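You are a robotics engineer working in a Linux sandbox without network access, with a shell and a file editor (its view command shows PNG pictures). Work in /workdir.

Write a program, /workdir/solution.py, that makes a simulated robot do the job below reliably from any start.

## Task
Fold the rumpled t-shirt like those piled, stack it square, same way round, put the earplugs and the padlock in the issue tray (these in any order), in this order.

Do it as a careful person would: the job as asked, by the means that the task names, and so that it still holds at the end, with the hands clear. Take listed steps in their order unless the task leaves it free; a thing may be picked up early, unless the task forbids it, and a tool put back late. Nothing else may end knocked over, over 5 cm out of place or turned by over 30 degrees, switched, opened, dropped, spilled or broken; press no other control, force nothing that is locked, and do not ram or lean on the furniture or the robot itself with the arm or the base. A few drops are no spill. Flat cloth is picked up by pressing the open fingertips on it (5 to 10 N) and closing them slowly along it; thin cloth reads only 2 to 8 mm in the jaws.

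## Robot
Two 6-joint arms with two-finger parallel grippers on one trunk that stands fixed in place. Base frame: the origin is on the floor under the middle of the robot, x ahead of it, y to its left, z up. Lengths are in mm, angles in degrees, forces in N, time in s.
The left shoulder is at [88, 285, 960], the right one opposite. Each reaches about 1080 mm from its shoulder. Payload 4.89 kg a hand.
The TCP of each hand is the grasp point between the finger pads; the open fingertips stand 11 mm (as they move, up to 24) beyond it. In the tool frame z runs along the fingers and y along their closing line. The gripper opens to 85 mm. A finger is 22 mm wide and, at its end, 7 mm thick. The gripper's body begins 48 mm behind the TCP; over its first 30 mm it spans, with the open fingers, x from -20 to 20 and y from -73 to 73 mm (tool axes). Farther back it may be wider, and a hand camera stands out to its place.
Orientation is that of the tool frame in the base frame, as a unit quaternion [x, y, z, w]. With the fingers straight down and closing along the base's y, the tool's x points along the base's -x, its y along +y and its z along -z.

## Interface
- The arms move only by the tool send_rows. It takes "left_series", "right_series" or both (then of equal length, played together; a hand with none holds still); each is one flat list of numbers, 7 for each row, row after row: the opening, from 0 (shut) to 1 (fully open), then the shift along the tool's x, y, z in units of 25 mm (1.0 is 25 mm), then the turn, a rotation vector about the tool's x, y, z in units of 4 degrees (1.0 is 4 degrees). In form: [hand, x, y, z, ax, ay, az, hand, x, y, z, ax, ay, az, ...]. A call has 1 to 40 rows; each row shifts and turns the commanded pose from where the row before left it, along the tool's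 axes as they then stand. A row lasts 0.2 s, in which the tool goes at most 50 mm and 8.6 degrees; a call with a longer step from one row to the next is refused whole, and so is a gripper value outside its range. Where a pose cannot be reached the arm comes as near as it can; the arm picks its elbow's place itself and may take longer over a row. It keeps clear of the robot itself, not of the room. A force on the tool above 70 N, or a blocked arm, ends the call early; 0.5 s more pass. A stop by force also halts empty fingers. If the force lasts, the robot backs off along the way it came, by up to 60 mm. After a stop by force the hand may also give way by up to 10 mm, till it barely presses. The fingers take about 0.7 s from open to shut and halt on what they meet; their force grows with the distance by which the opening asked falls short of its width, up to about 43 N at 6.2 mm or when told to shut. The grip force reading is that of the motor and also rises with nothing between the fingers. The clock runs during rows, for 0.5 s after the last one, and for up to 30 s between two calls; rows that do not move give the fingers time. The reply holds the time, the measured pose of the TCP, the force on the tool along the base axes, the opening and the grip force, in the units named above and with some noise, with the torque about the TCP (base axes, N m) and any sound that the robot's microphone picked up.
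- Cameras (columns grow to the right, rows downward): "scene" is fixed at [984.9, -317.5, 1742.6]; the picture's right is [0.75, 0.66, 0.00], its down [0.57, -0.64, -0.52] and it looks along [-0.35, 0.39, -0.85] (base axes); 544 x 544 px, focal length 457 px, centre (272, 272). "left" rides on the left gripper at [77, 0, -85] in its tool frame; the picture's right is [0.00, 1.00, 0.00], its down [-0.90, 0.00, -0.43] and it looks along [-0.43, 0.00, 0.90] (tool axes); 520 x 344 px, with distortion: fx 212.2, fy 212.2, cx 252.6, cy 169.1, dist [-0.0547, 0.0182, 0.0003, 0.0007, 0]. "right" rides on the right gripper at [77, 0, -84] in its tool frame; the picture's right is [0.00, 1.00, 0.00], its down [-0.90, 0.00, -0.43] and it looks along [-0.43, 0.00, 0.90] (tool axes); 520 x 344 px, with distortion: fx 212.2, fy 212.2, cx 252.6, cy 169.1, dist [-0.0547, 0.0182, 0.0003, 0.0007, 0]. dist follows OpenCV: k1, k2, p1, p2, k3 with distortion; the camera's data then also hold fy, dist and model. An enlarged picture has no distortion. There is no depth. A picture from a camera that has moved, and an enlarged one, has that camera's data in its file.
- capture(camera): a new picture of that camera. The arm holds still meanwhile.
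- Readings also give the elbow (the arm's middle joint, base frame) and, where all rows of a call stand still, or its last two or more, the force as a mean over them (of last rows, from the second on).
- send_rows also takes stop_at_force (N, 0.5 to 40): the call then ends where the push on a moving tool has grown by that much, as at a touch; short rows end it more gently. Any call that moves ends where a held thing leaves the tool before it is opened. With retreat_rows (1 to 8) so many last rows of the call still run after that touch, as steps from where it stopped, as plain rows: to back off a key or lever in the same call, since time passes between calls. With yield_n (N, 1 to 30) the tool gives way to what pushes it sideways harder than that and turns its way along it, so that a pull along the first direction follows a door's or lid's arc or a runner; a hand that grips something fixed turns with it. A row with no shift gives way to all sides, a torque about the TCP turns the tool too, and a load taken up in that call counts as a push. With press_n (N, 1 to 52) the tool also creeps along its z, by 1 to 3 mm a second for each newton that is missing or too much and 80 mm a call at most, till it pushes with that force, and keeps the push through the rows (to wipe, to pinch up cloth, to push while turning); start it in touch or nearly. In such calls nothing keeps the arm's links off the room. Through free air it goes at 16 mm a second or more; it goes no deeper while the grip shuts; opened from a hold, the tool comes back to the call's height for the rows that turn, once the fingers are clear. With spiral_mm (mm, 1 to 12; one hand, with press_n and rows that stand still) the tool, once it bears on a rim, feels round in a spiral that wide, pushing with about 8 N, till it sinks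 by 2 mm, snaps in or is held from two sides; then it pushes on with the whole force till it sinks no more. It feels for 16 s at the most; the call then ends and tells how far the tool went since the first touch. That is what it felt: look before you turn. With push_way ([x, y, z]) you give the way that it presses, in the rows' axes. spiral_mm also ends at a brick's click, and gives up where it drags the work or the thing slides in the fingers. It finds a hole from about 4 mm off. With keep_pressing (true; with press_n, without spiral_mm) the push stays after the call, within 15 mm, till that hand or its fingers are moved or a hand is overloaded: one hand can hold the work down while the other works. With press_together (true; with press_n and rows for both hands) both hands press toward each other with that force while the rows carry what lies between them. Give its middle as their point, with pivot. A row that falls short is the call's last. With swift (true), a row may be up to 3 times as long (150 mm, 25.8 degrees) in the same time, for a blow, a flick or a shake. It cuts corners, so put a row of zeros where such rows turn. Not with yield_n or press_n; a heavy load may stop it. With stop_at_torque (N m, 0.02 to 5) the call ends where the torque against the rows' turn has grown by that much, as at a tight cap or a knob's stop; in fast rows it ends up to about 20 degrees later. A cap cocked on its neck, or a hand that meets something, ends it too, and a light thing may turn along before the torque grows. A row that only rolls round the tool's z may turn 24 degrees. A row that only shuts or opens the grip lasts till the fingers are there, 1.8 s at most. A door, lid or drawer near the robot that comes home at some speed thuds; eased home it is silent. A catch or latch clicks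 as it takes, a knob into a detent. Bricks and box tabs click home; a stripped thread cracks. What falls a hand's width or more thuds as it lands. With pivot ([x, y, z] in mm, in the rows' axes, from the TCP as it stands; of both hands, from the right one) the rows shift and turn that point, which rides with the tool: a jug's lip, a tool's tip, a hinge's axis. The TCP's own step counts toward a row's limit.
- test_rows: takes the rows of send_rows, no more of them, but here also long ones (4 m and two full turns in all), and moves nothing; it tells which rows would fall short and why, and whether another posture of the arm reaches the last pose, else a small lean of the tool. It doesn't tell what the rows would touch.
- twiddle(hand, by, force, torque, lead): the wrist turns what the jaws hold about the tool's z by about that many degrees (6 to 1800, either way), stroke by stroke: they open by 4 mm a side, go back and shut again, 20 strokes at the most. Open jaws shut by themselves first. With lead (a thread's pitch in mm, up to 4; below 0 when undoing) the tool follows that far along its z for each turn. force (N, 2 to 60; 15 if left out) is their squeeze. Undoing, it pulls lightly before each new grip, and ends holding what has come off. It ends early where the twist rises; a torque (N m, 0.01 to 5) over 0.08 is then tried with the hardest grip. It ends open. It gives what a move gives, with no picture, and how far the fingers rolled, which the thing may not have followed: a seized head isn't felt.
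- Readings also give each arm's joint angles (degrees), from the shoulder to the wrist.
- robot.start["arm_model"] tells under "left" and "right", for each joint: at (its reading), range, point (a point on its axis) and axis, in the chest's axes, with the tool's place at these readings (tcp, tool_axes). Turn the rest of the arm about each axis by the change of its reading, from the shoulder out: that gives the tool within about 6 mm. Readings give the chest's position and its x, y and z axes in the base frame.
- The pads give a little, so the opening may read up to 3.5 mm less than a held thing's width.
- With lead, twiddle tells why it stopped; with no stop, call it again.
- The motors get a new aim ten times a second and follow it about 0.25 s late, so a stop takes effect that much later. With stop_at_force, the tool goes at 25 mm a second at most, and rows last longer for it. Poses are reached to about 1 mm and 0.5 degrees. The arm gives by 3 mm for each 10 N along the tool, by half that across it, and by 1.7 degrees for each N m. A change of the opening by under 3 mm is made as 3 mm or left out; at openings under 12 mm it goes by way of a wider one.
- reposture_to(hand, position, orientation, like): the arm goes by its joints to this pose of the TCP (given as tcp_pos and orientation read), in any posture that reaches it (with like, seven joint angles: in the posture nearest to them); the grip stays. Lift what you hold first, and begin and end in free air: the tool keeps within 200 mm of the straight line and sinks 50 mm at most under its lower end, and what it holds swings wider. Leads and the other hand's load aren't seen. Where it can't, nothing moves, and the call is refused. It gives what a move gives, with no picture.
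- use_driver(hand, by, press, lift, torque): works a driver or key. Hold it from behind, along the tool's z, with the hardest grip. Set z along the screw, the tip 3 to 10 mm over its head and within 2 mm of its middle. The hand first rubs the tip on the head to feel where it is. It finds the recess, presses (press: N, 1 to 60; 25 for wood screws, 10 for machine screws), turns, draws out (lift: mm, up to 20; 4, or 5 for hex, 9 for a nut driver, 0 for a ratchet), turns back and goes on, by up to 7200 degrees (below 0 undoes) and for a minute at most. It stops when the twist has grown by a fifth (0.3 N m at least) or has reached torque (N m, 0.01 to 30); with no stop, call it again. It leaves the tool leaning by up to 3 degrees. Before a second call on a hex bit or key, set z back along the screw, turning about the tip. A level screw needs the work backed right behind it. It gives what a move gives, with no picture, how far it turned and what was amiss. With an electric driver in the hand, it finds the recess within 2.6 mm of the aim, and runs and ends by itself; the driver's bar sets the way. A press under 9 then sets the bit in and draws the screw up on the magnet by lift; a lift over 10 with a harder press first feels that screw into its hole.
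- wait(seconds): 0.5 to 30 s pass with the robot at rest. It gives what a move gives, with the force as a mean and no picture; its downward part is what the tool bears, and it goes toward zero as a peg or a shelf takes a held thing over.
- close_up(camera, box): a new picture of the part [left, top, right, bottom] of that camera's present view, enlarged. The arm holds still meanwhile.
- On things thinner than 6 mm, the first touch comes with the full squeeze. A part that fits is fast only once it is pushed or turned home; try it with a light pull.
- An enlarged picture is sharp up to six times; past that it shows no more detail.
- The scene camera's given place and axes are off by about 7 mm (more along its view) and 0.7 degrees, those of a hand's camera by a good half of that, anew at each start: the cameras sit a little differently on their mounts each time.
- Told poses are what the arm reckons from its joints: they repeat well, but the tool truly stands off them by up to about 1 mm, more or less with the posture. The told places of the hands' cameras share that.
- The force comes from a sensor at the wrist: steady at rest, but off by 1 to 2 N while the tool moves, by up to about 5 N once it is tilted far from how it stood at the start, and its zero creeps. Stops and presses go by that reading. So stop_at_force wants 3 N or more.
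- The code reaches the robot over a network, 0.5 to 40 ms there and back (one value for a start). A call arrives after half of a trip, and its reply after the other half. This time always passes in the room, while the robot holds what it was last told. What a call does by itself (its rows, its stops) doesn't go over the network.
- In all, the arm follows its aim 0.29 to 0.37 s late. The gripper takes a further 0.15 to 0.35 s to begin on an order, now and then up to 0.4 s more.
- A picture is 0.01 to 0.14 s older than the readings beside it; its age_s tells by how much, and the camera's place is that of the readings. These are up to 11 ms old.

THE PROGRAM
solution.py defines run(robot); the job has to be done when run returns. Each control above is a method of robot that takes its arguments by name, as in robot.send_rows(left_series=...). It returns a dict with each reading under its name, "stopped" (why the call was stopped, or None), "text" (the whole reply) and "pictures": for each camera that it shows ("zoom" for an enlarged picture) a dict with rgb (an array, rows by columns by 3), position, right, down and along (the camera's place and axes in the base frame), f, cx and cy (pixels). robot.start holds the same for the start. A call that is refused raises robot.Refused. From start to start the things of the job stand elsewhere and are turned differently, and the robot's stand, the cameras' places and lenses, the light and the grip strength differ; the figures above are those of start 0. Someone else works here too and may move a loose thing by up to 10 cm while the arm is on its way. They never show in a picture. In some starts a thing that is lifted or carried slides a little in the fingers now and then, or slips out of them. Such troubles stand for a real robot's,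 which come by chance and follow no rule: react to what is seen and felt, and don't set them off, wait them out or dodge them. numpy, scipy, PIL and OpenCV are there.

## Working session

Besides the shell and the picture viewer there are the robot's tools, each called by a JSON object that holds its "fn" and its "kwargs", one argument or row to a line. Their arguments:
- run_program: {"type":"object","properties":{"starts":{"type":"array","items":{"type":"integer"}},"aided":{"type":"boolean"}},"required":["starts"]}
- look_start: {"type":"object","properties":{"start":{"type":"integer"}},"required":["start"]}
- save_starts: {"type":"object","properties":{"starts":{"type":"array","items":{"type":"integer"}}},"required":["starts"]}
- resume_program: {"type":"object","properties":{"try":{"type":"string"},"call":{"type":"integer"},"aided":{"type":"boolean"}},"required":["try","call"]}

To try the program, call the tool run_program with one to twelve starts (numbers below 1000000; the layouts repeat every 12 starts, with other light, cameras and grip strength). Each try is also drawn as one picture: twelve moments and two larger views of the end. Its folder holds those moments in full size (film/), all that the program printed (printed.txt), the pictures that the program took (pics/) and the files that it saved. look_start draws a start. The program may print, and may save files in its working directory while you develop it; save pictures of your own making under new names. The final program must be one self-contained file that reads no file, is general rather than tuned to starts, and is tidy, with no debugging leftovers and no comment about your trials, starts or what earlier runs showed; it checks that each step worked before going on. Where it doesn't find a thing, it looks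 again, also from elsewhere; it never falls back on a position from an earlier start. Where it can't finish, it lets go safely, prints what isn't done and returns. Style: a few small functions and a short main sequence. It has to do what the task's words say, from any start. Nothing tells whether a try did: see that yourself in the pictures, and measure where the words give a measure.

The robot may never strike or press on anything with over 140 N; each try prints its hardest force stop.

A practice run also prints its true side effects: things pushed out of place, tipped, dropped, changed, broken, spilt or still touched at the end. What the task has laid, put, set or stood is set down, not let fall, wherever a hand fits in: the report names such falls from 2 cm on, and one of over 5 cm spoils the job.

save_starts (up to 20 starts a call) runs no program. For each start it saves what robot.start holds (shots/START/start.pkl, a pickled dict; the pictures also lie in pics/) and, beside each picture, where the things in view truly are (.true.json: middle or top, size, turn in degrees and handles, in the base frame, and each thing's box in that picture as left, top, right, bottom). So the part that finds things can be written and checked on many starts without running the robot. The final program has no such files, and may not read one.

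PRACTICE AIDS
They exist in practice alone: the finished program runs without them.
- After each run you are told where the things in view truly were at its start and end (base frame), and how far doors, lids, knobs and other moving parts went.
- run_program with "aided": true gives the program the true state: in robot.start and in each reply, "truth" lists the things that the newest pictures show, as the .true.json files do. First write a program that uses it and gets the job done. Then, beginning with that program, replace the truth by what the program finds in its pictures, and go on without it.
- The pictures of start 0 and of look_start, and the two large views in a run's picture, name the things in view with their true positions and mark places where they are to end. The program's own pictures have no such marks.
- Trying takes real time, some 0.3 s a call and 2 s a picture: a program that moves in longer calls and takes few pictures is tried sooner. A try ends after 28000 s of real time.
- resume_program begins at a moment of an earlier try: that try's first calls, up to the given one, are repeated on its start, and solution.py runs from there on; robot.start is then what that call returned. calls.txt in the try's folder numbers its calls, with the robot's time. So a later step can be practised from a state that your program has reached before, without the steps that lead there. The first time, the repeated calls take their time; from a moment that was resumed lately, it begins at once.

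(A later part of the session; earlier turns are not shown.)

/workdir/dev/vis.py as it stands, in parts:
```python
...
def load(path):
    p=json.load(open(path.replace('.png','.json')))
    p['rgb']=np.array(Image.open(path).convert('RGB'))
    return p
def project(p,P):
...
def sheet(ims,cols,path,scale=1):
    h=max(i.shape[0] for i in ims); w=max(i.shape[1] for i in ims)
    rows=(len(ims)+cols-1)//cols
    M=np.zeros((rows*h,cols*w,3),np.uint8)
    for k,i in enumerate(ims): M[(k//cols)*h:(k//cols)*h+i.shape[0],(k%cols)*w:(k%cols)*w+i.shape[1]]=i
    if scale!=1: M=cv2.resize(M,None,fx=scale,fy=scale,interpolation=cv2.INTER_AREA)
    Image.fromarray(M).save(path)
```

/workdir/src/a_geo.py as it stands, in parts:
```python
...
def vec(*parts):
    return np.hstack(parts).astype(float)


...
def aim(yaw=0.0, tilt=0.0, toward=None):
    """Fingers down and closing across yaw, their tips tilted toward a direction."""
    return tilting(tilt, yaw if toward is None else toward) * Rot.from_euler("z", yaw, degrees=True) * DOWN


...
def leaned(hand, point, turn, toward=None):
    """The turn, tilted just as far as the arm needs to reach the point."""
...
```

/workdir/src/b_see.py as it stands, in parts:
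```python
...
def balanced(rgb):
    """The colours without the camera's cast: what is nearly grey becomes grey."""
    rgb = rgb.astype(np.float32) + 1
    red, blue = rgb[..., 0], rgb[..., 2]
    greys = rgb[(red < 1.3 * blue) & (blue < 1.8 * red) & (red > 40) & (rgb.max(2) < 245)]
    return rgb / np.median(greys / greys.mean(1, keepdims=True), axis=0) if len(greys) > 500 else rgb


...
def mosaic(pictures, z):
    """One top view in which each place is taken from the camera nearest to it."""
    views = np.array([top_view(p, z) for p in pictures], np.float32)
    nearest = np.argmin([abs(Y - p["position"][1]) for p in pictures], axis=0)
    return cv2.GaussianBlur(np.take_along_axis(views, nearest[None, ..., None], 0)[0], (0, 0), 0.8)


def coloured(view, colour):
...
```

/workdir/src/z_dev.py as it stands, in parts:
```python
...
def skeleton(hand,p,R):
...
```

View /workdir/pics/t.png

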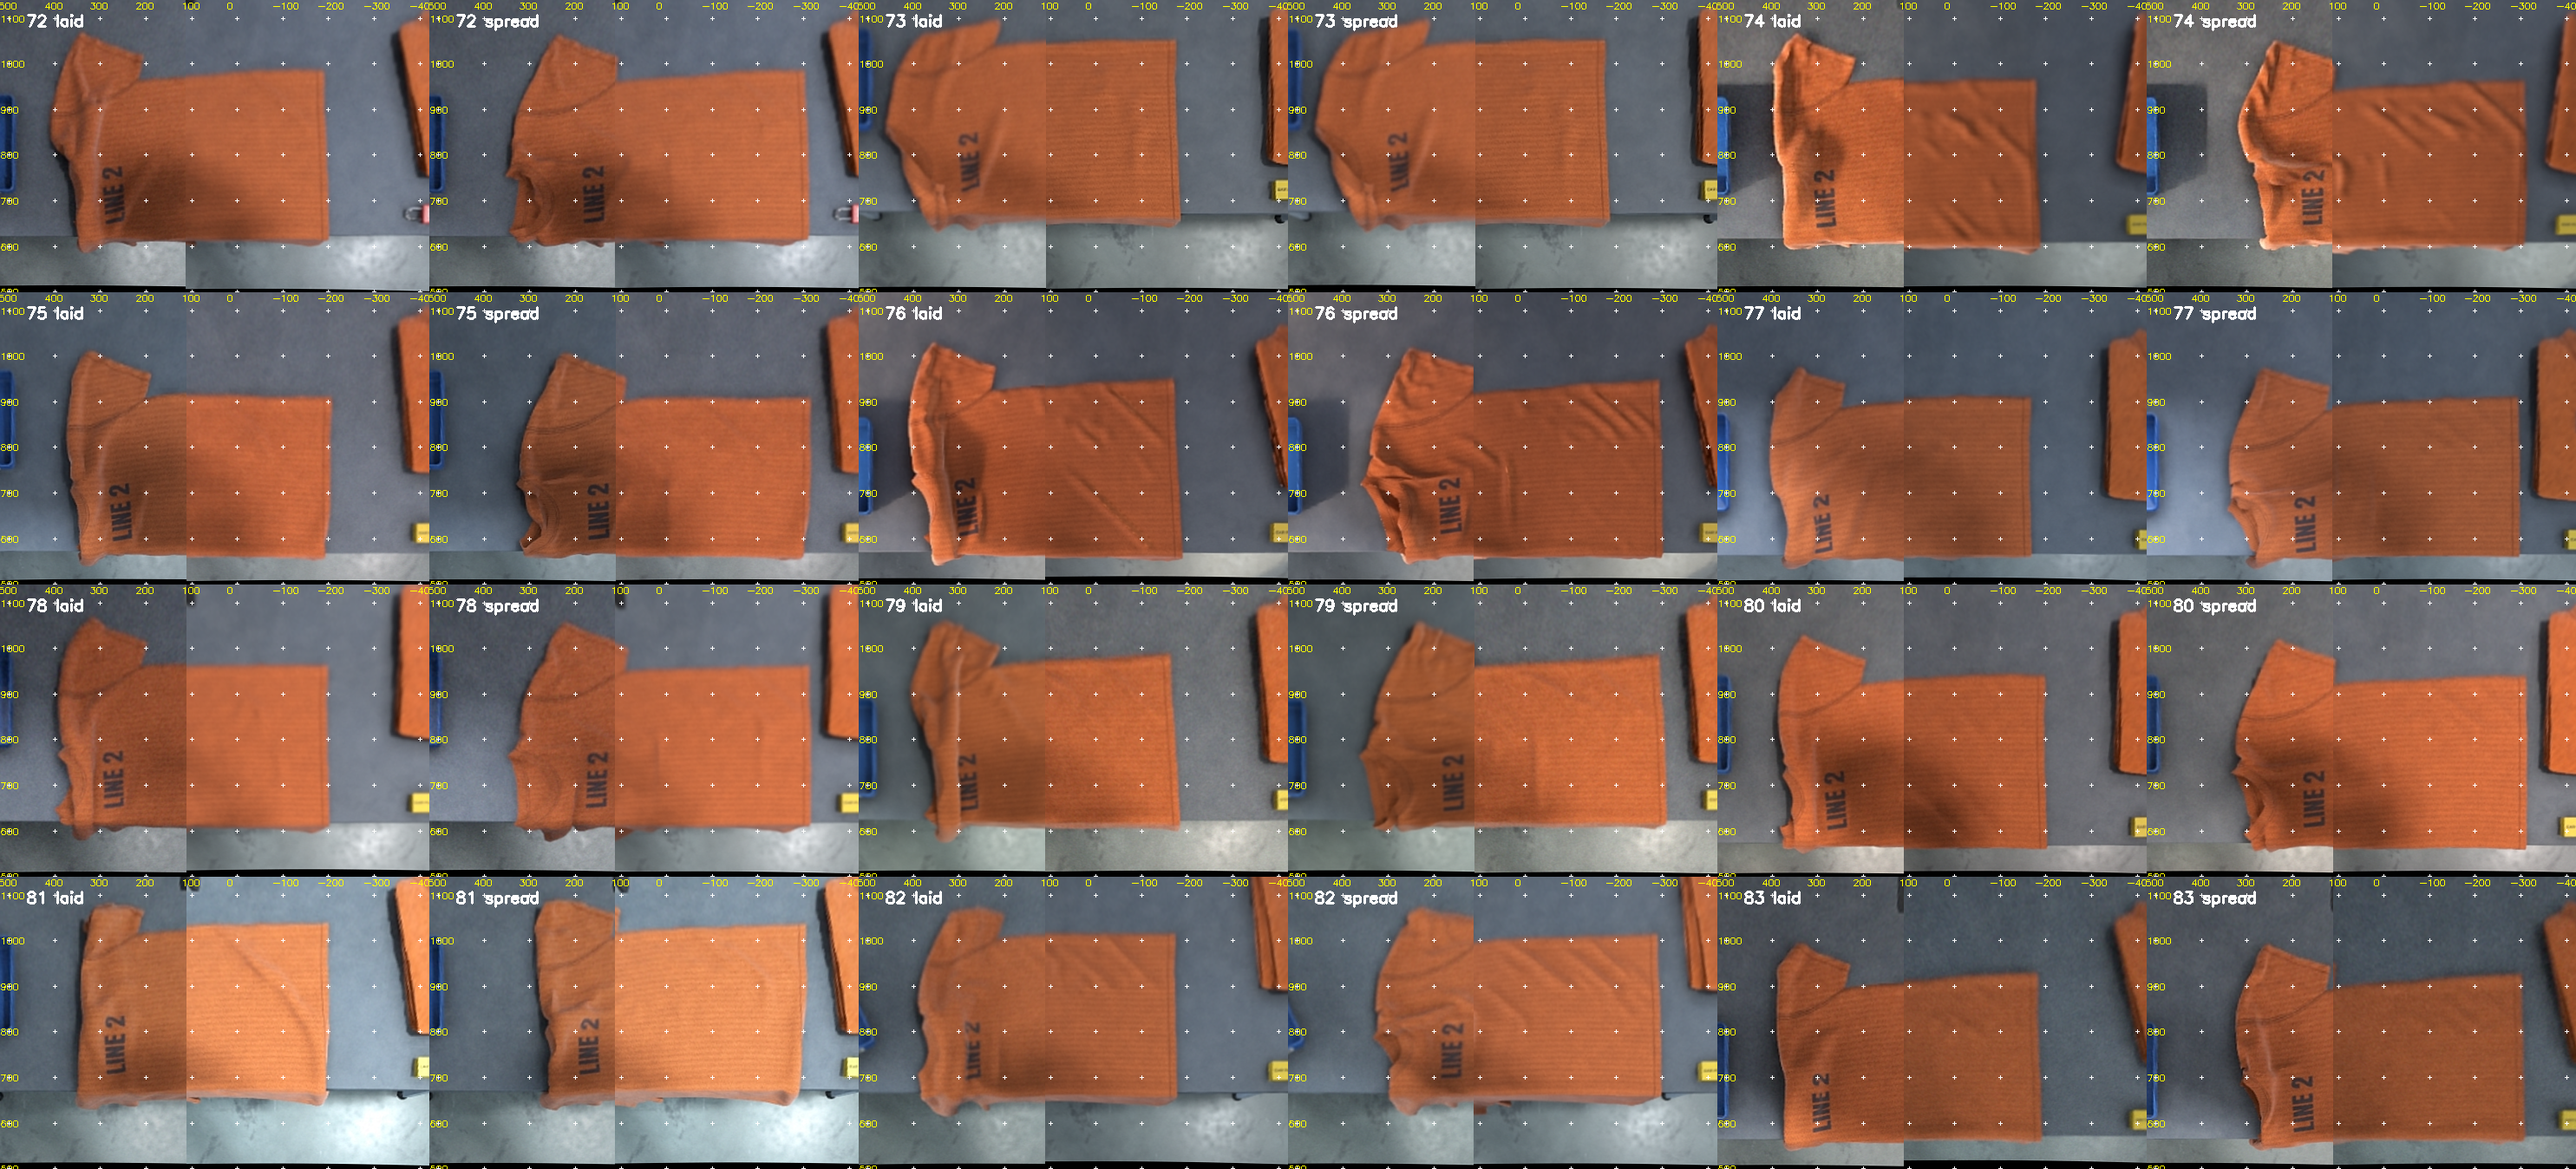

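```bash
cd /workdir; cat > /tmp/r.py <<'E'
import sys; sys.path.insert(0,'/workdir')
src=open('/workdir/src/a_geo.py').read(); exec(src)
exec(open('/workdir/src/z_dev.py').read().split('def skeleton')[1].split('_play=')[0].join(['def skeleton','']))
for y in (-190,-160,-110,-80,-56):
    o=f'{y}: '
    for x,z,t in [(1000,590,60),(1045,505,60),(1020,505,60),(1000,505,60),(940,420,50)]:
        p=vec(x,y,740+z); R=leaned('right',p,aim(0,t)); f=R.apply([0,0,1])
        o+=f' ({x},{z}) tilt {np.degrees(np.arccos(-f[2])):.0f} stretch {skeleton("right",p,R)[1]:.0f} |'
    print(o)
E
python3 /tmp/r.py; grep -h "taut\| laid |" runs/023_start8[12]/log.txt | cut -c1-200;  grep -h "end pile\|staged pile \[\|^layout" runs/023_*/log.txt | paste - - - - | cut -c1-200; grep -h "bench (" runs/023_*/log.txt
```

```text
-190:  (1000,590) tilt 67 stretch 794 | (1045,505) tilt 70 stretch 794 | (1020,505) tilt 60 stretch 791 | (1000,505) tilt 60 stretch 773 | (940,420) tilt 50 stretch 712 |
-160:  (1000,590) tilt 71 stretch 795 | (1045,505) tilt 77 stretch 795 | (1020,505) tilt 62 stretch 794 | (1000,505) tilt 60 stretch 782 | (940,420) tilt 50 stretch 721 |
-110:  (1000,590) tilt 87 stretch 795 | (1045,505) tilt 83 stretch 809 | (1020,505) tilt 71 stretch 794 | (1000,505) tilt 62 stretch 794 | (940,420) tilt 50 stretch 738 |
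-80:  (1000,590) tilt 88 stretch 806 | (1045,505) tilt 83 stretch 820 | (1020,505) tilt 83 stretch 797 | (1000,505) tilt 67 stretch 795 | (940,420) tilt 50 stretch 750 |
-56:  (1000,590) tilt 87 stretch 816 | (1045,505) tilt 83 stretch 829 | (1020,505) tilt 83 stretch 807 | (1000,505) tilt 74 stretch 794 | (940,420) tilt 50 stretch 760 |
#92 t=133.1 w=914 taut | l [906, 278, 1338] F[-1, -4, 1] w4.8 g21.5 | r [886, -258, 1336] F[2, 7, 1] w2.1 g32.9
#94 t=141.3 w=1089 laid | l [610, 340, 725] F[0, -2, 1] w4.8 g20.8 | r [610, -174, 726] F[1, 3, 3] w2.1 g33.4
#117 t=202.1 w=1895 taut | l [608, 446, 1196] F[0, -3, -1] w3.3 g32.6 | r [605, -134, 1197] F[1, 3, 0] w3.9 g12.7
#132 t=237.4 w=2316 taut | l [917, 448, 959] F[0, -3, -1] w4.8 g32.9 | r [935, -166, 957] F[1, 3, 0] w3.6 g32.9
#81 t=110.3 w=750 taut | l [823, 378, 1337] F[2, -6, 0] w4.7 g39.8 | r [930, -148, 1335] F[-2, 6, 0] w2.7 g39.7
#83 t=118.5 w=904 laid | l [606, 346, 724] F[0, -3, 1] w4.7 g39.5 | r [608, -168, 725] F[0, 2, 1] w2.3 g39.9
#104 t=164.6 w=1545 taut | l [603, 445, 1196] F[0, -2, 0] w3.5 g14.3 | r [602, -167, 1196] F[0, 2, -2] w3.1 g39.4
#121 t=216.0 w=2117 taut | l [915, 418, 957] F[0, -2, -1] w3.1 g39.6 | r [923, -204, 959] F[0, 3, 0] w3.1 g10.5
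layout 0	    staged pile [913, -237, 768] -81.0	    end pile [939, -358, 769] -82.0	    end pile0 [952, -351, 749] -81.0
layout 1	    staged pile [946, -230, 767] -91.0	    end pile [977, -527, 769] -96.0	    end pile0 [996, -512, 749] -90.0
layout 2	    staged pile [920, -215, 768] -98.0	    end pile [925, -482, 769] -103.0	    end pile0 [920, -484, 749] -97.0
layout 3	    staged pile [871, -239, 767] -86.0	    end pile [927, -384, 769] -80.0	    end pile0 [931, -381, 749] -78.0
layout 4	    staged pile [870, -243, 768] -79.0	    end pile [923, -500, 769] -78.0	    end pile0 [940, -492, 749] -77.0
layout 5	    staged pile [858, -207, 768] -92.0	    end pile [869, -298, 769] -101.0	    end pile0 [895, -300, 749] -95.0
layout 6	    staged pile [930, -226, 769] -93.0	    end pile [968, -395, 769] -96.0	    end pile0 [954, -387, 749] -92.0
layout 7	    staged pile [909, -239, 768] -87.0	    end pile [910, -359, 769] -94.0	    end pile0 [930, -354, 749] -90.0
layout 8	    staged pile [860, -243, 769] -91.0	    end pile [903, -387, 769] -99.0	    end pile0 [913, -385, 749] -94.0
layout 9	    end pile [976, -486, 769] -82.0	    end pile0 [992, -483, 749] -84.0	layout 10
    staged pile [970, -237, 768] -84.0	    end pile [1068, -269, 769] -92.0	    end pile0 [1070, -270, 749] -92.0	layout 11
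    staged pile [865, -231, 768] -77.0	    end pile [920, -515, 769] -85.0	    end pile0 [932, -503, 749] -81.0	
#10 t=5.6 w=12 bench (624.0 -604.0 415.0) (centre=([ 936., -362.]), yaw=9.7, length=357.8, width=291.4)
#10 t=5.2 w=12 bench (678.0 -752.0 415.0) (centre=([ 944., -512.]), yaw=0.0, length=358.0, width=286.0)
#10 t=5.0 w=13 bench (618.0 -748.0 415.0) (centre=([ 919., -485.]), yaw=-8.1, length=360.6, width=292.4)
#10 t=5.4 w=12 bench (572.0 -650.0 415.0) (centre=([ 919., -394.]), yaw=4.0, length=356.5, width=289.5)
#10 t=5.6 w=13 bench (574.0 -748.0 415.0) (centre=([ 892., -507.]), yaw=11.9, length=357.2, width=288.8)
#10 t=5.5 w=12 bench (566.0 -550.0 415.0) (centre=([ 859., -300.]), yaw=-1.7, length=364.6, width=297.8)
#10 t=5.0 w=13 bench (622.0 -646.0 415.0) (centre=([ 961., -397.]), yaw=-2.7, length=347.5, width=284.2)
#10 t=5.2 w=10 bench (620.0 -608.0 415.0) (centre=([ 924., -357.]), yaw=4.1, length=361.1, width=294.1)
#10 t=5.5 w=10 bench (570.0 -652.0 415.0) (centre=([ 898., -380.]), yaw=-0.7, length=367.1, width=298.0)
#10 t=5.5 w=12 bench (676.0 -654.0 415.0) (centre=([ 977., -387.]), yaw=8.2, length=356.5, width=288.5)
#10 t=4.8 w=12 bench (672.0 -878.0 415.0) (centre=([1062., -270.]), yaw=2.4, length=360.5, width=292.2)
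#10 t=5.1 w=12 bench (568.0 -742.0 415.0) (centre=([ 913., -512.]), yaw=13.3, length=356.1, width=287.0)
```

```bash
cd /workdir; for s in 73 74 78 82; do echo == $s; sed -n '/(return_pile)/,/(fill_tray)/p' runs/023_start$s/log.txt | cut -c1-220; done; ls runs/023_start81/pics | tail -8
```

```text
== 73
#180 t=340.9 w=3123 == (return_pile)
#184 t=351.7 w=3179 squeezed | l [683, -211, 772] F[-6, 1, 0] w25.2 g0.1 | r [989, -215, 773] F[6, 0, -2] w25.2 g0.5
#185 t=359.3 w=3328 turned | l [920, -96, 774] F[0, 7, -2] w25.2 g0.0 | r [913, -405, 774] F[-2, -5, 0] w25.2 g0.0
#189 t=365.2 w=3354 pile (centre=([ 954., -242.]), yaw=-3.1, length=394.2, width=320.2)
#193 t=379.4 w=3446 pushed | l [689, 381, 1251] F[0, 1, 0] w85.3 g0.0 | r [949, -357, 773] F[-2, 3, 0] w71.5 g0.1
#197 t=384.6 w=3467 pile (centre=([ 945., -500.]), yaw=-0.7, length=393.9, width=327.6)
    home own [[1049, -395, 784], [1044, -560, 785], [1004, -463, 784], [972, -543, 788]] neck [1105, -500, 781] open 0.3 top 821.0 corners [[761, -362, 798], [752, -619, 791], [1066, -665, 784], [1098, -379, 796]]
    home pile [936, -516, 769] -91.0
    home pile0 [959, -497, 749] -85.0
#198 t=384.6 w=3468 == (fill_tray)
== 74
#180 t=341.0 w=3444 == (return_pile)
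#184 t=352.4 w=3499 squeezed | l [616, -191, 772] F[-1, 0, 1] w26.0 g0.0 | r [925, -184, 772] F[2, 0, 1] w25.2 g0.0
#185 t=359.8 w=3601 turned | l [908, -92, 776] F[0, 8, 5] w26.0 g0.2 | r [852, -398, 773] F[-2, -5, 1] w25.2 g0.8
#189 t=365.6 w=3616 pile (centre=([ 897., -244.]), yaw=-7.5, length=403.8, width=338.7)
#193 t=380.5 w=3677 pushed | l [689, 376, 1253] F[0, 1, 1] w84.8 g0.0 | r [887, -319, 762] F[1, 3, 2] w72.5 g0.7
#197 t=386.4 w=3691 pile (centre=([ 856., -471.]), yaw=-11.2, length=407.0, width=339.2)
#201 t=395.1 w=3720 pushed | l [689, 380, 1255] F[0, 0, 1] w84.8 g0.0 | r [731, -445, 780] F[-3, 1, 2] w72.0 g0.6
#205 t=398.7 w=3733 pile (centre=([ 917., -475.]), yaw=-9.2, length=405.6, width=339.4)
    home own [[1059, -381, 786], [994, -570, 788], [1008, -445, 784], [941, -532, 789]] neck [1090, -493, 781] open 0.32 top 813.0 corners [[774, -302, 798], [710, -567, 790], [1042, -648, 790], [1090, -351, 792]]
    home pile [925, -482, 769] -103.0
    home pile0 [920, -484, 749] -97.0
#206 t=398.7 w=3733 == (fill_tray)
== 78
#198 t=361.3 w=3116 == (return_pile)
#202 t=371.9 w=3165 squeezed | l [604, -192, 770] F[-7, 0, 1] w25.7 g0.1 | r [911, -198, 774] F[5, 0, -1] w25.7 g0.1
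#203 t=379.4 w=3318 turned | l [896, -96, 774] F[-2, 6, 1] w25.9 g0.9 | r [874, -402, 774] F[-1, -4, 2] w25.7 g0.1
#207 t=384.3 w=3336 pile (centre=([ 908., -248.]), yaw=-4.5, length=383.2, width=314.9)
#211 t=396.9 w=3390 pushed | l [689, 381, 1250] F[0, 0, 1] w85.3 g0.0 | r [910, -237, 769] F[-2, 7, 11] w74.5 g5.9
  stopped: stopped in row 1 (right hand): the held thing left the tool; the commanded pose is now the measured one
#216 t=403.2 w=3412 pile (centre=([ 895., -388.]), yaw=-5.5, length=382.8, width=314.4)
#220 t=412.0 w=3438 pushed | l [690, 380, 1256] F[0, 1, 1] w85.3 g0.2 | r [775, -375, 784] F[-4, 0, 3] w72.1 g0.9
#224 t=415.7 w=3456 pile (centre=([ 955., -393.]), yaw=-5.0, length=409.5, width=313.9)
    home own [[1086, -286, 786], [1071, -475, 786], [1031, -346, 798], [994, -431, 791]] neck [1133, -420, 781] open 0.31 top 815.0 corners [[808, -240, 795], [779, -531, 789], [1110, -558, 797], [1120, -267, 794]]
    home pile [968, -395, 769] -96.0
    home pile0 [954, -387, 749] -92.0
#225 t=415.7 w=3457 == (fill_tray)
== 82
#184 t=330.5 w=3051 == (return_pile)
#188 t=341.1 w=3102 squeezed | l [674, -200, 770] F[-3, 0, 1] w26.1 g0.0 | r [979, -202, 774] F[3, 0, 1] w26.1 g0.1
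#189 t=348.6 w=3243 turned | l [932, -96, 774] F[-2, 6, 2] w26.1 g0.5 | r [938, -407, 773] F[1, -6, -1] w26.1 g0.1
#193 t=353.9 w=3263 pile (centre=([ 954., -246.]), yaw=-0.5, length=395.3, width=316.2)
#197 t=363.9 w=3286 pushed | l [688, 380, 1251] F[-1, 0, 1] w85.0 g0.1 | r [956, -113, 773] F[0, 1, 1] w71.8 g0.9
#201 t=368.1 w=3304 pile (centre=([ 953., -262.]), yaw=-0.5, length=397.2, width=316.2)
#205 t=378.6 w=3354 pushed | l [689, 380, 1256] F[0, 0, 0] w85.0 g0.2 | r [870, -263, 769] F[-7, 0, 13] w75.3 g6.5
  stopped: stopped in row 1 (right hand): the held thing left the tool; the commanded pose is now the measured one
#210 t=384.4 w=3381 pile (centre=([1064., -262.]), yaw=-1.1, length=392.5, width=317.9)
    home own [[1140, -179, 788], [1145, -316, 787], [1139, -224, 785], [1098, -309, 793]] neck [1223, -269, 781] open 0.31 top 819.0 corners [[1210, -121, 786], [872, -131, 781], [887, -400, 792], [1202, -425, 782]]
    home pile [1068, -269, 769] -92.0
    home pile0 [1070, -270, 749] -92.0
#211 t=384.4 w=3382 == (fill_tray)
182_left.json
182_left.png
183_right.json
183_right.png
186_left.json
186_left.png
187_right.json
187_right.png
```

```bash
cd /workdir; cat dev/col.py dev/vis.py | head -70; cat > /tmp/c.py <<'E'
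import sys; sys.path.insert(0,'/workdir/dev')
from vis import *
exec(open('/workdir/src/a_geo.py').read()); exec(open('/workdir/src/b_see.py').read())
import glob
fs=sorted(glob.glob('/workdir/runs/023_start81/pics/1[678]*right.png'))[-3:]
ims=[]
for f in fs:
    p=load(f)
    for k in ('position','right','down','along'): p[k]=np.array(p[k])
    v=mosaic([p],760); m=(abs(X-716)<20)&(abs(Y+415)<30)
    raw=p['rgb']; uv=project(p,np.array([[716,-415,762.]]))[0].astype(int)
    print(f,p['position'],np.percentile(v[m],[20,50,80],axis=0).round(),raw[uv[1]-8,uv[0]-5],coloured(v,'yellow')[m].mean())
    ims.append(raw)
sheet(ims,3,'/workdir/pics/t.png',1)
E
python3 /tmp/c.py
```

```text
import sys; sys.path.insert(0,'dev')
from vis import *
for i in range(12):
    d=pickle.load(open(f'shots/{i}/start.pkl','rb'))
    out=[]
    for c in ('scene','left','right'):
        p=d['pictures'][c]; im=p['rgb'].astype(float)
        T={t['name']:t for t in json.load(open(f'shots/{i}/pics/000_{c}.true.json'))['things'] if 'centre' in t}
        def at(P):
            u,v=project(p,P)
            if not(3<u<im.shape[1]-3 and 3<v<im.shape[0]-3): return None
            return np.median(im[int(v)-2:int(v)+3,int(u)-2:int(u)+3].reshape(-1,3),0).astype(int).tolist()
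        s=np.array(T['rumpled orange t-shirt']['centre'])
        out.append(f"{c[0]}: sh {at(s+[-40,30,10])} tb {at(s+[-130,-130,-19])}"+''.join(f" {n[:3]} {at(np.array(T[n]['centre'])+[12,0,10])}" for n in ('earplugs','padlock') if n in T and c=='right'))
    print(i,' | '.join(out))
import numpy as np, cv2, json, pickle
from PIL import Image
def load(path):
    p=json.load(open(path.replace('.png','.json')))
    p['rgb']=np.array(Image.open(path).convert('RGB'))
    return p
def project(p,P):
    P=np.asarray(P,float)-np.asarray(p['position'])
    z=P@np.asarray(p['along']); z=np.where(z>1,z,np.nan)
    x=P@np.asarray(p['right'])/z; y=P@np.asarray(p['down'])/z
    if p.get('dist') is not None:
        k1,k2,p1,p2,k3=p['dist']; r2=x*x+y*y
        r2=np.where(r2<3.5,r2,np.nan)
        k=1+k1*r2+k2*r2*r2+k3*r2**3
        x,y=x*k+2*p1*x*y+p2*(r2+2*x*x), y*k+p1*(r2+2*y*y)+2*p2*x*y
    return np.stack([p['cx']+p['f']*x,p['cy']+p.get('fy',p['f'])*y],-1)
def ortho(p,z=740,x0=300,x1=1600,y0=-1000,y1=1000,s=2.0):
    # picture: up = +x, left = +y
    xs=np.arange(x1,x0,-s); ys=np.arange(y1,y0,-s)
    X,Y=np.meshgrid(xs,ys,indexing='ij')
    uv=np.nan_to_num(project(p,np.stack([X,Y,np.full_like(X,z)],-1)),nan=-9).astype(np.float32)
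    return cv2.remap(p['rgb'],uv[...,0]-.5,uv[...,1]-.5,cv2.INTER_CUBIC)
def grid(im,x0=300,x1=1600,y0=-1000,y1=1000,s=2.0,step=100):
    im=np.ascontiguousarray(im)
    for x in range(int(np.ceil(x0/step))*step,int(x1),step):
        r=int((x1-x)/s); 
        cv2.putText(im,str(x),(0,r+4),0,.35,(255,255,0),1)
        for y in range(int(np.ceil(y0/step))*step,int(y1),step):
            cv2.drawMarker(im,(int((y1-y)/s),r),(255,255,255),cv2.MARKER_CROSS,5,1)
    for y in range(int(np.ceil(y0/step))*step,int(y1),step):
        cv2.putText(im,str(y),(int((y1-y)/s)-12,10),0,.35,(255,255,0),1)
    return im
def sheet(ims,cols,path,scale=1):
    h=max(i.shape[0] for i in ims); w=max(i.shape[1] for i in ims)
    rows=(len(ims)+cols-1)//cols
    M=np.zeros((rows*h,cols*w,3),np.uint8)
    for k,i in enumerate(ims): M[(k//cols)*h:(k//cols)*h+i.shape[0],(k%cols)*w:(k%cols)*w+i.shape[1]]=i
    if scale!=1: M=cv2.resize(M,None,fx=scale,fy=scale,interpolation=cv2.INTER_AREA)
    Image.fromarray(M).save(path)
/workdir/runs/023_start81/pics/180_right.png [ 606.  -328.3 1329.5] [[209. 184. 123.]
 [280. 247. 157.]
 [285. 252. 166.]] [152 160 150] 0.0
/workdir/runs/023_start81/pics/183_right.png [ 607.7 -211.1 1333.4] [[236. 208. 124.]
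 [275. 244. 149.]
 [283. 252. 156.]] [142 146 121] 0.07192982456140351
/workdir/runs/023_start81/pics/187_right.png [ 608.8 -449.1 1333.3] [[204. 181. 132.]
 [283. 248. 153.]
 [286. 252. 163.]] [158 171 175] 0.03684210526315789
```

View /workdir/pics/t.png

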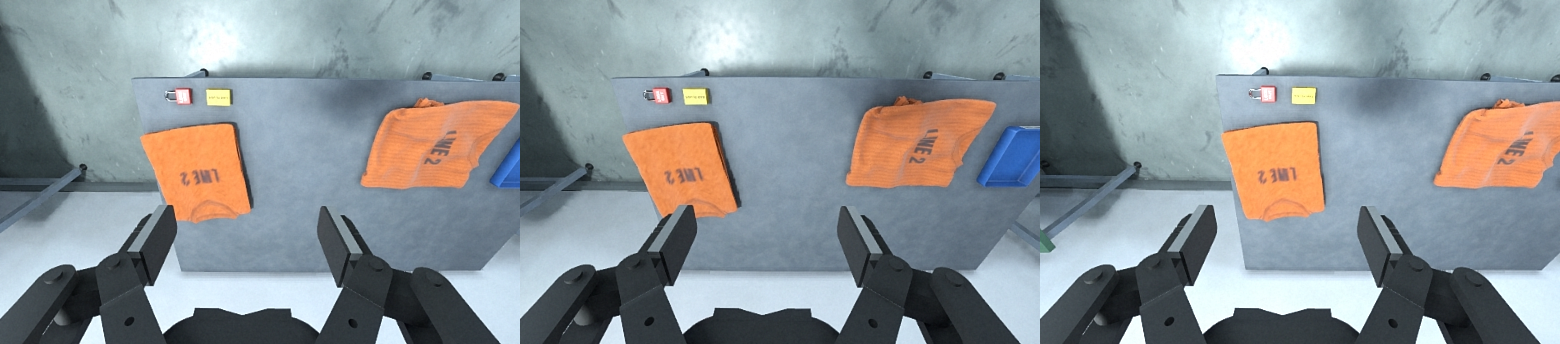

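```bash
cd /workdir; cat > /tmp/c.py <<'E'
import sys; sys.path.insert(0,'/workdir/dev')
from vis import *
exec(open('/workdir/src/a_geo.py').read()); exec(open('/workdir/src/b_see.py').read())
import glob,os,re
from multiprocessing import Pool
def one(d):
    out=[]
    fs=sorted([f for f in glob.glob(d+'/pics/*.png') if f.endswith(('left.png','right.png')) and '/000' not in f],key=lambda f:int(os.path.basename(f).split('_')[0]))
    for f in fs:
        p=load(f)
        if p['position'][2]<880: continue
        b=balanced(p['rgb']); b=cv2.GaussianBlur(b.astype(np.float32),(0,0),.7); R,G,B=np.moveaxis(b,2,0)
        w=R-B; sat=(w-6)/R; hue=(G-B)/np.maximum(w,1)
        row=[os.path.basename(d),os.path.basename(f),p['position'][2]]
        for name,m,least in (('or',(sat>.25)&(hue>.17)&(hue<.62),3000),('ye',(sat>.25)&(hue>.62),40),('re',(sat>.15)&(hue<.19),25)):
            m=ndimage.binary_erosion(m,iterations=1 if name!='or' else 3)
            lab,n=ndimage.label(m)
            if n:
                m=lab==1+np.argmax(np.bincount(lab.ravel())[1:])
            row+=[*np.percentile(hue[m],[3,50,97]),*np.percentile(sat[m],[3,50])] if m.sum()>least else [np.nan]*5
        out.append(row)
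    return out
ds=glob.glob('/workdir/runs/0[012][0-9]_*')
ds=[d for d in ds if os.path.basename(d)[:3] in ('009','014','018','020','023','005','006')]
with Pool(8) as P: rows=sum(P.map(one,ds),[])
pickle.dump(rows,open('/tmp/rows.pkl','wb'))
A=np.array([r[2:] for r in rows],float); np.set_printoptions(precision=2,suppress=True,linewidth=200)
print(len(A))
for k,n in enumerate(('orange','yellow','red')):
    S=A[:,1+5*k:6+5*k]; print(n,'cols: hue3 hue50 hue97 sat3 sat50'); print(np.nanpercentile(S,[0,.5,3,50,97,99.5,100],axis=0))
for c,sg in ((3,-1),(4,1),(1,1),(10,1),(7,1)):
    i=np.argsort(np.nan_to_num(sg*A[:,c],nan=9))[:6]; print(c,[(rows[j][0],rows[j][1],round(A[j,c],2)) for j in i])
E
nproc; time python3 /tmp/c.py
```

```text
2
3564
orange cols: hue3 hue50 hue97 sat3 sat50
[[0.21 0.26 0.29 0.34 0.56]
 [0.23 0.27 0.29 0.43 0.59]
 [0.24 0.28 0.3  0.45 0.61]
 [0.27 0.3  0.31 0.55 0.66]
 [0.29 0.32 0.34 0.61 0.72]
 [0.3  0.34 0.38 0.66 0.72]
 [0.33 0.38 0.46 0.67 0.73]]
yellow cols: hue3 hue50 hue97 sat3 sat50
[[0.63 0.69 0.71 0.34 0.4 ]
 [0.65 0.71 0.73 0.38 0.46]
 [0.69 0.72 0.74 0.43 0.57]
 [0.72 0.75 0.76 0.48 0.66]
 [0.76 0.8  0.83 0.56 0.75]
 [0.78 0.84 0.89 0.61 0.8 ]
 [0.84 0.9  1.01 0.66 0.83]]
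red cols: hue3 hue50 hue97 sat3 sat50
[[-0.28 -0.05 -0.    0.15  0.18]
 [-0.2   0.01  0.05  0.16  0.21]
 [-0.15  0.03  0.08  0.19  0.28]
 [ 0.01  0.07  0.15  0.3   0.43]
 [ 0.07  0.12  0.18  0.37  0.62]
 [ 0.11  0.16  0.18  0.41  0.65]
 [ 0.15  0.17  0.19  0.44  0.66]]
3 [('020_start63', '252_left.png', np.float64(0.46)), ('014_start42', '112_left.png', np.float64(0.45)), ('023_start80', '288_left.png', np.float64(0.42)), ('018_start52', '172_left.png', np.float64(0.42)), ('023_start81', '048_right.png', np.float64(0.41)), ('018_start52', '182_right.png', np.float64(0.41))]
4 [('006_start7', '017_right.png', np.float64(0.34)), ('014_start42', '112_left.png', np.float64(0.38)), ('006_start1', '017_right.png', np.float64(0.4)), ('020_start63', '252_left.png', np.float64(0.4)), ('005_start9', '064_left.png', np.float64(0.41)), ('005_start9', '046_left.png', np.float64(0.41))]
1 [('023_start82', '309_right.png', np.float64(0.21)), ('023_start74', '299_right.png', np.float64(0.22)), ('023_start74', '267_right.png', np.float64(0.22)), ('023_start77', '301_right.png', np.float64(0.22)), ('023_start74', '292_right.png', np.float64(0.22)), ('014_start46', '154_right.png', np.float64(0.23))]
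10 [('023_start81', '180_right.png', np.float64(0.4)), ('023_start81', '149_right.png', np.float64(0.41)), ('023_start81', '091_right.png', np.float64(0.41)), ('023_start81', '187_right.png', np.float64(0.42)), ('023_start81', '119_right.png', np.float64(0.42)), ('023_start81', '165_right.png', np.float64(0.42))]
7 [('018_start58', '015_left.png', np.float64(0.69)), ('006_start5', '020_left.png', np.float64(0.69)), ('018_start58', '002_left.png', np.float64(0.69)), ('018_start58', '022_left.png', np.float64(0.69)), ('018_start58', '018_left.png', np.float64(0.7)), ('018_start58', '042_left.png', np.float64(0.7))]
real	1m0.808s
user	1m56.791s
sys	0m1.467s
```

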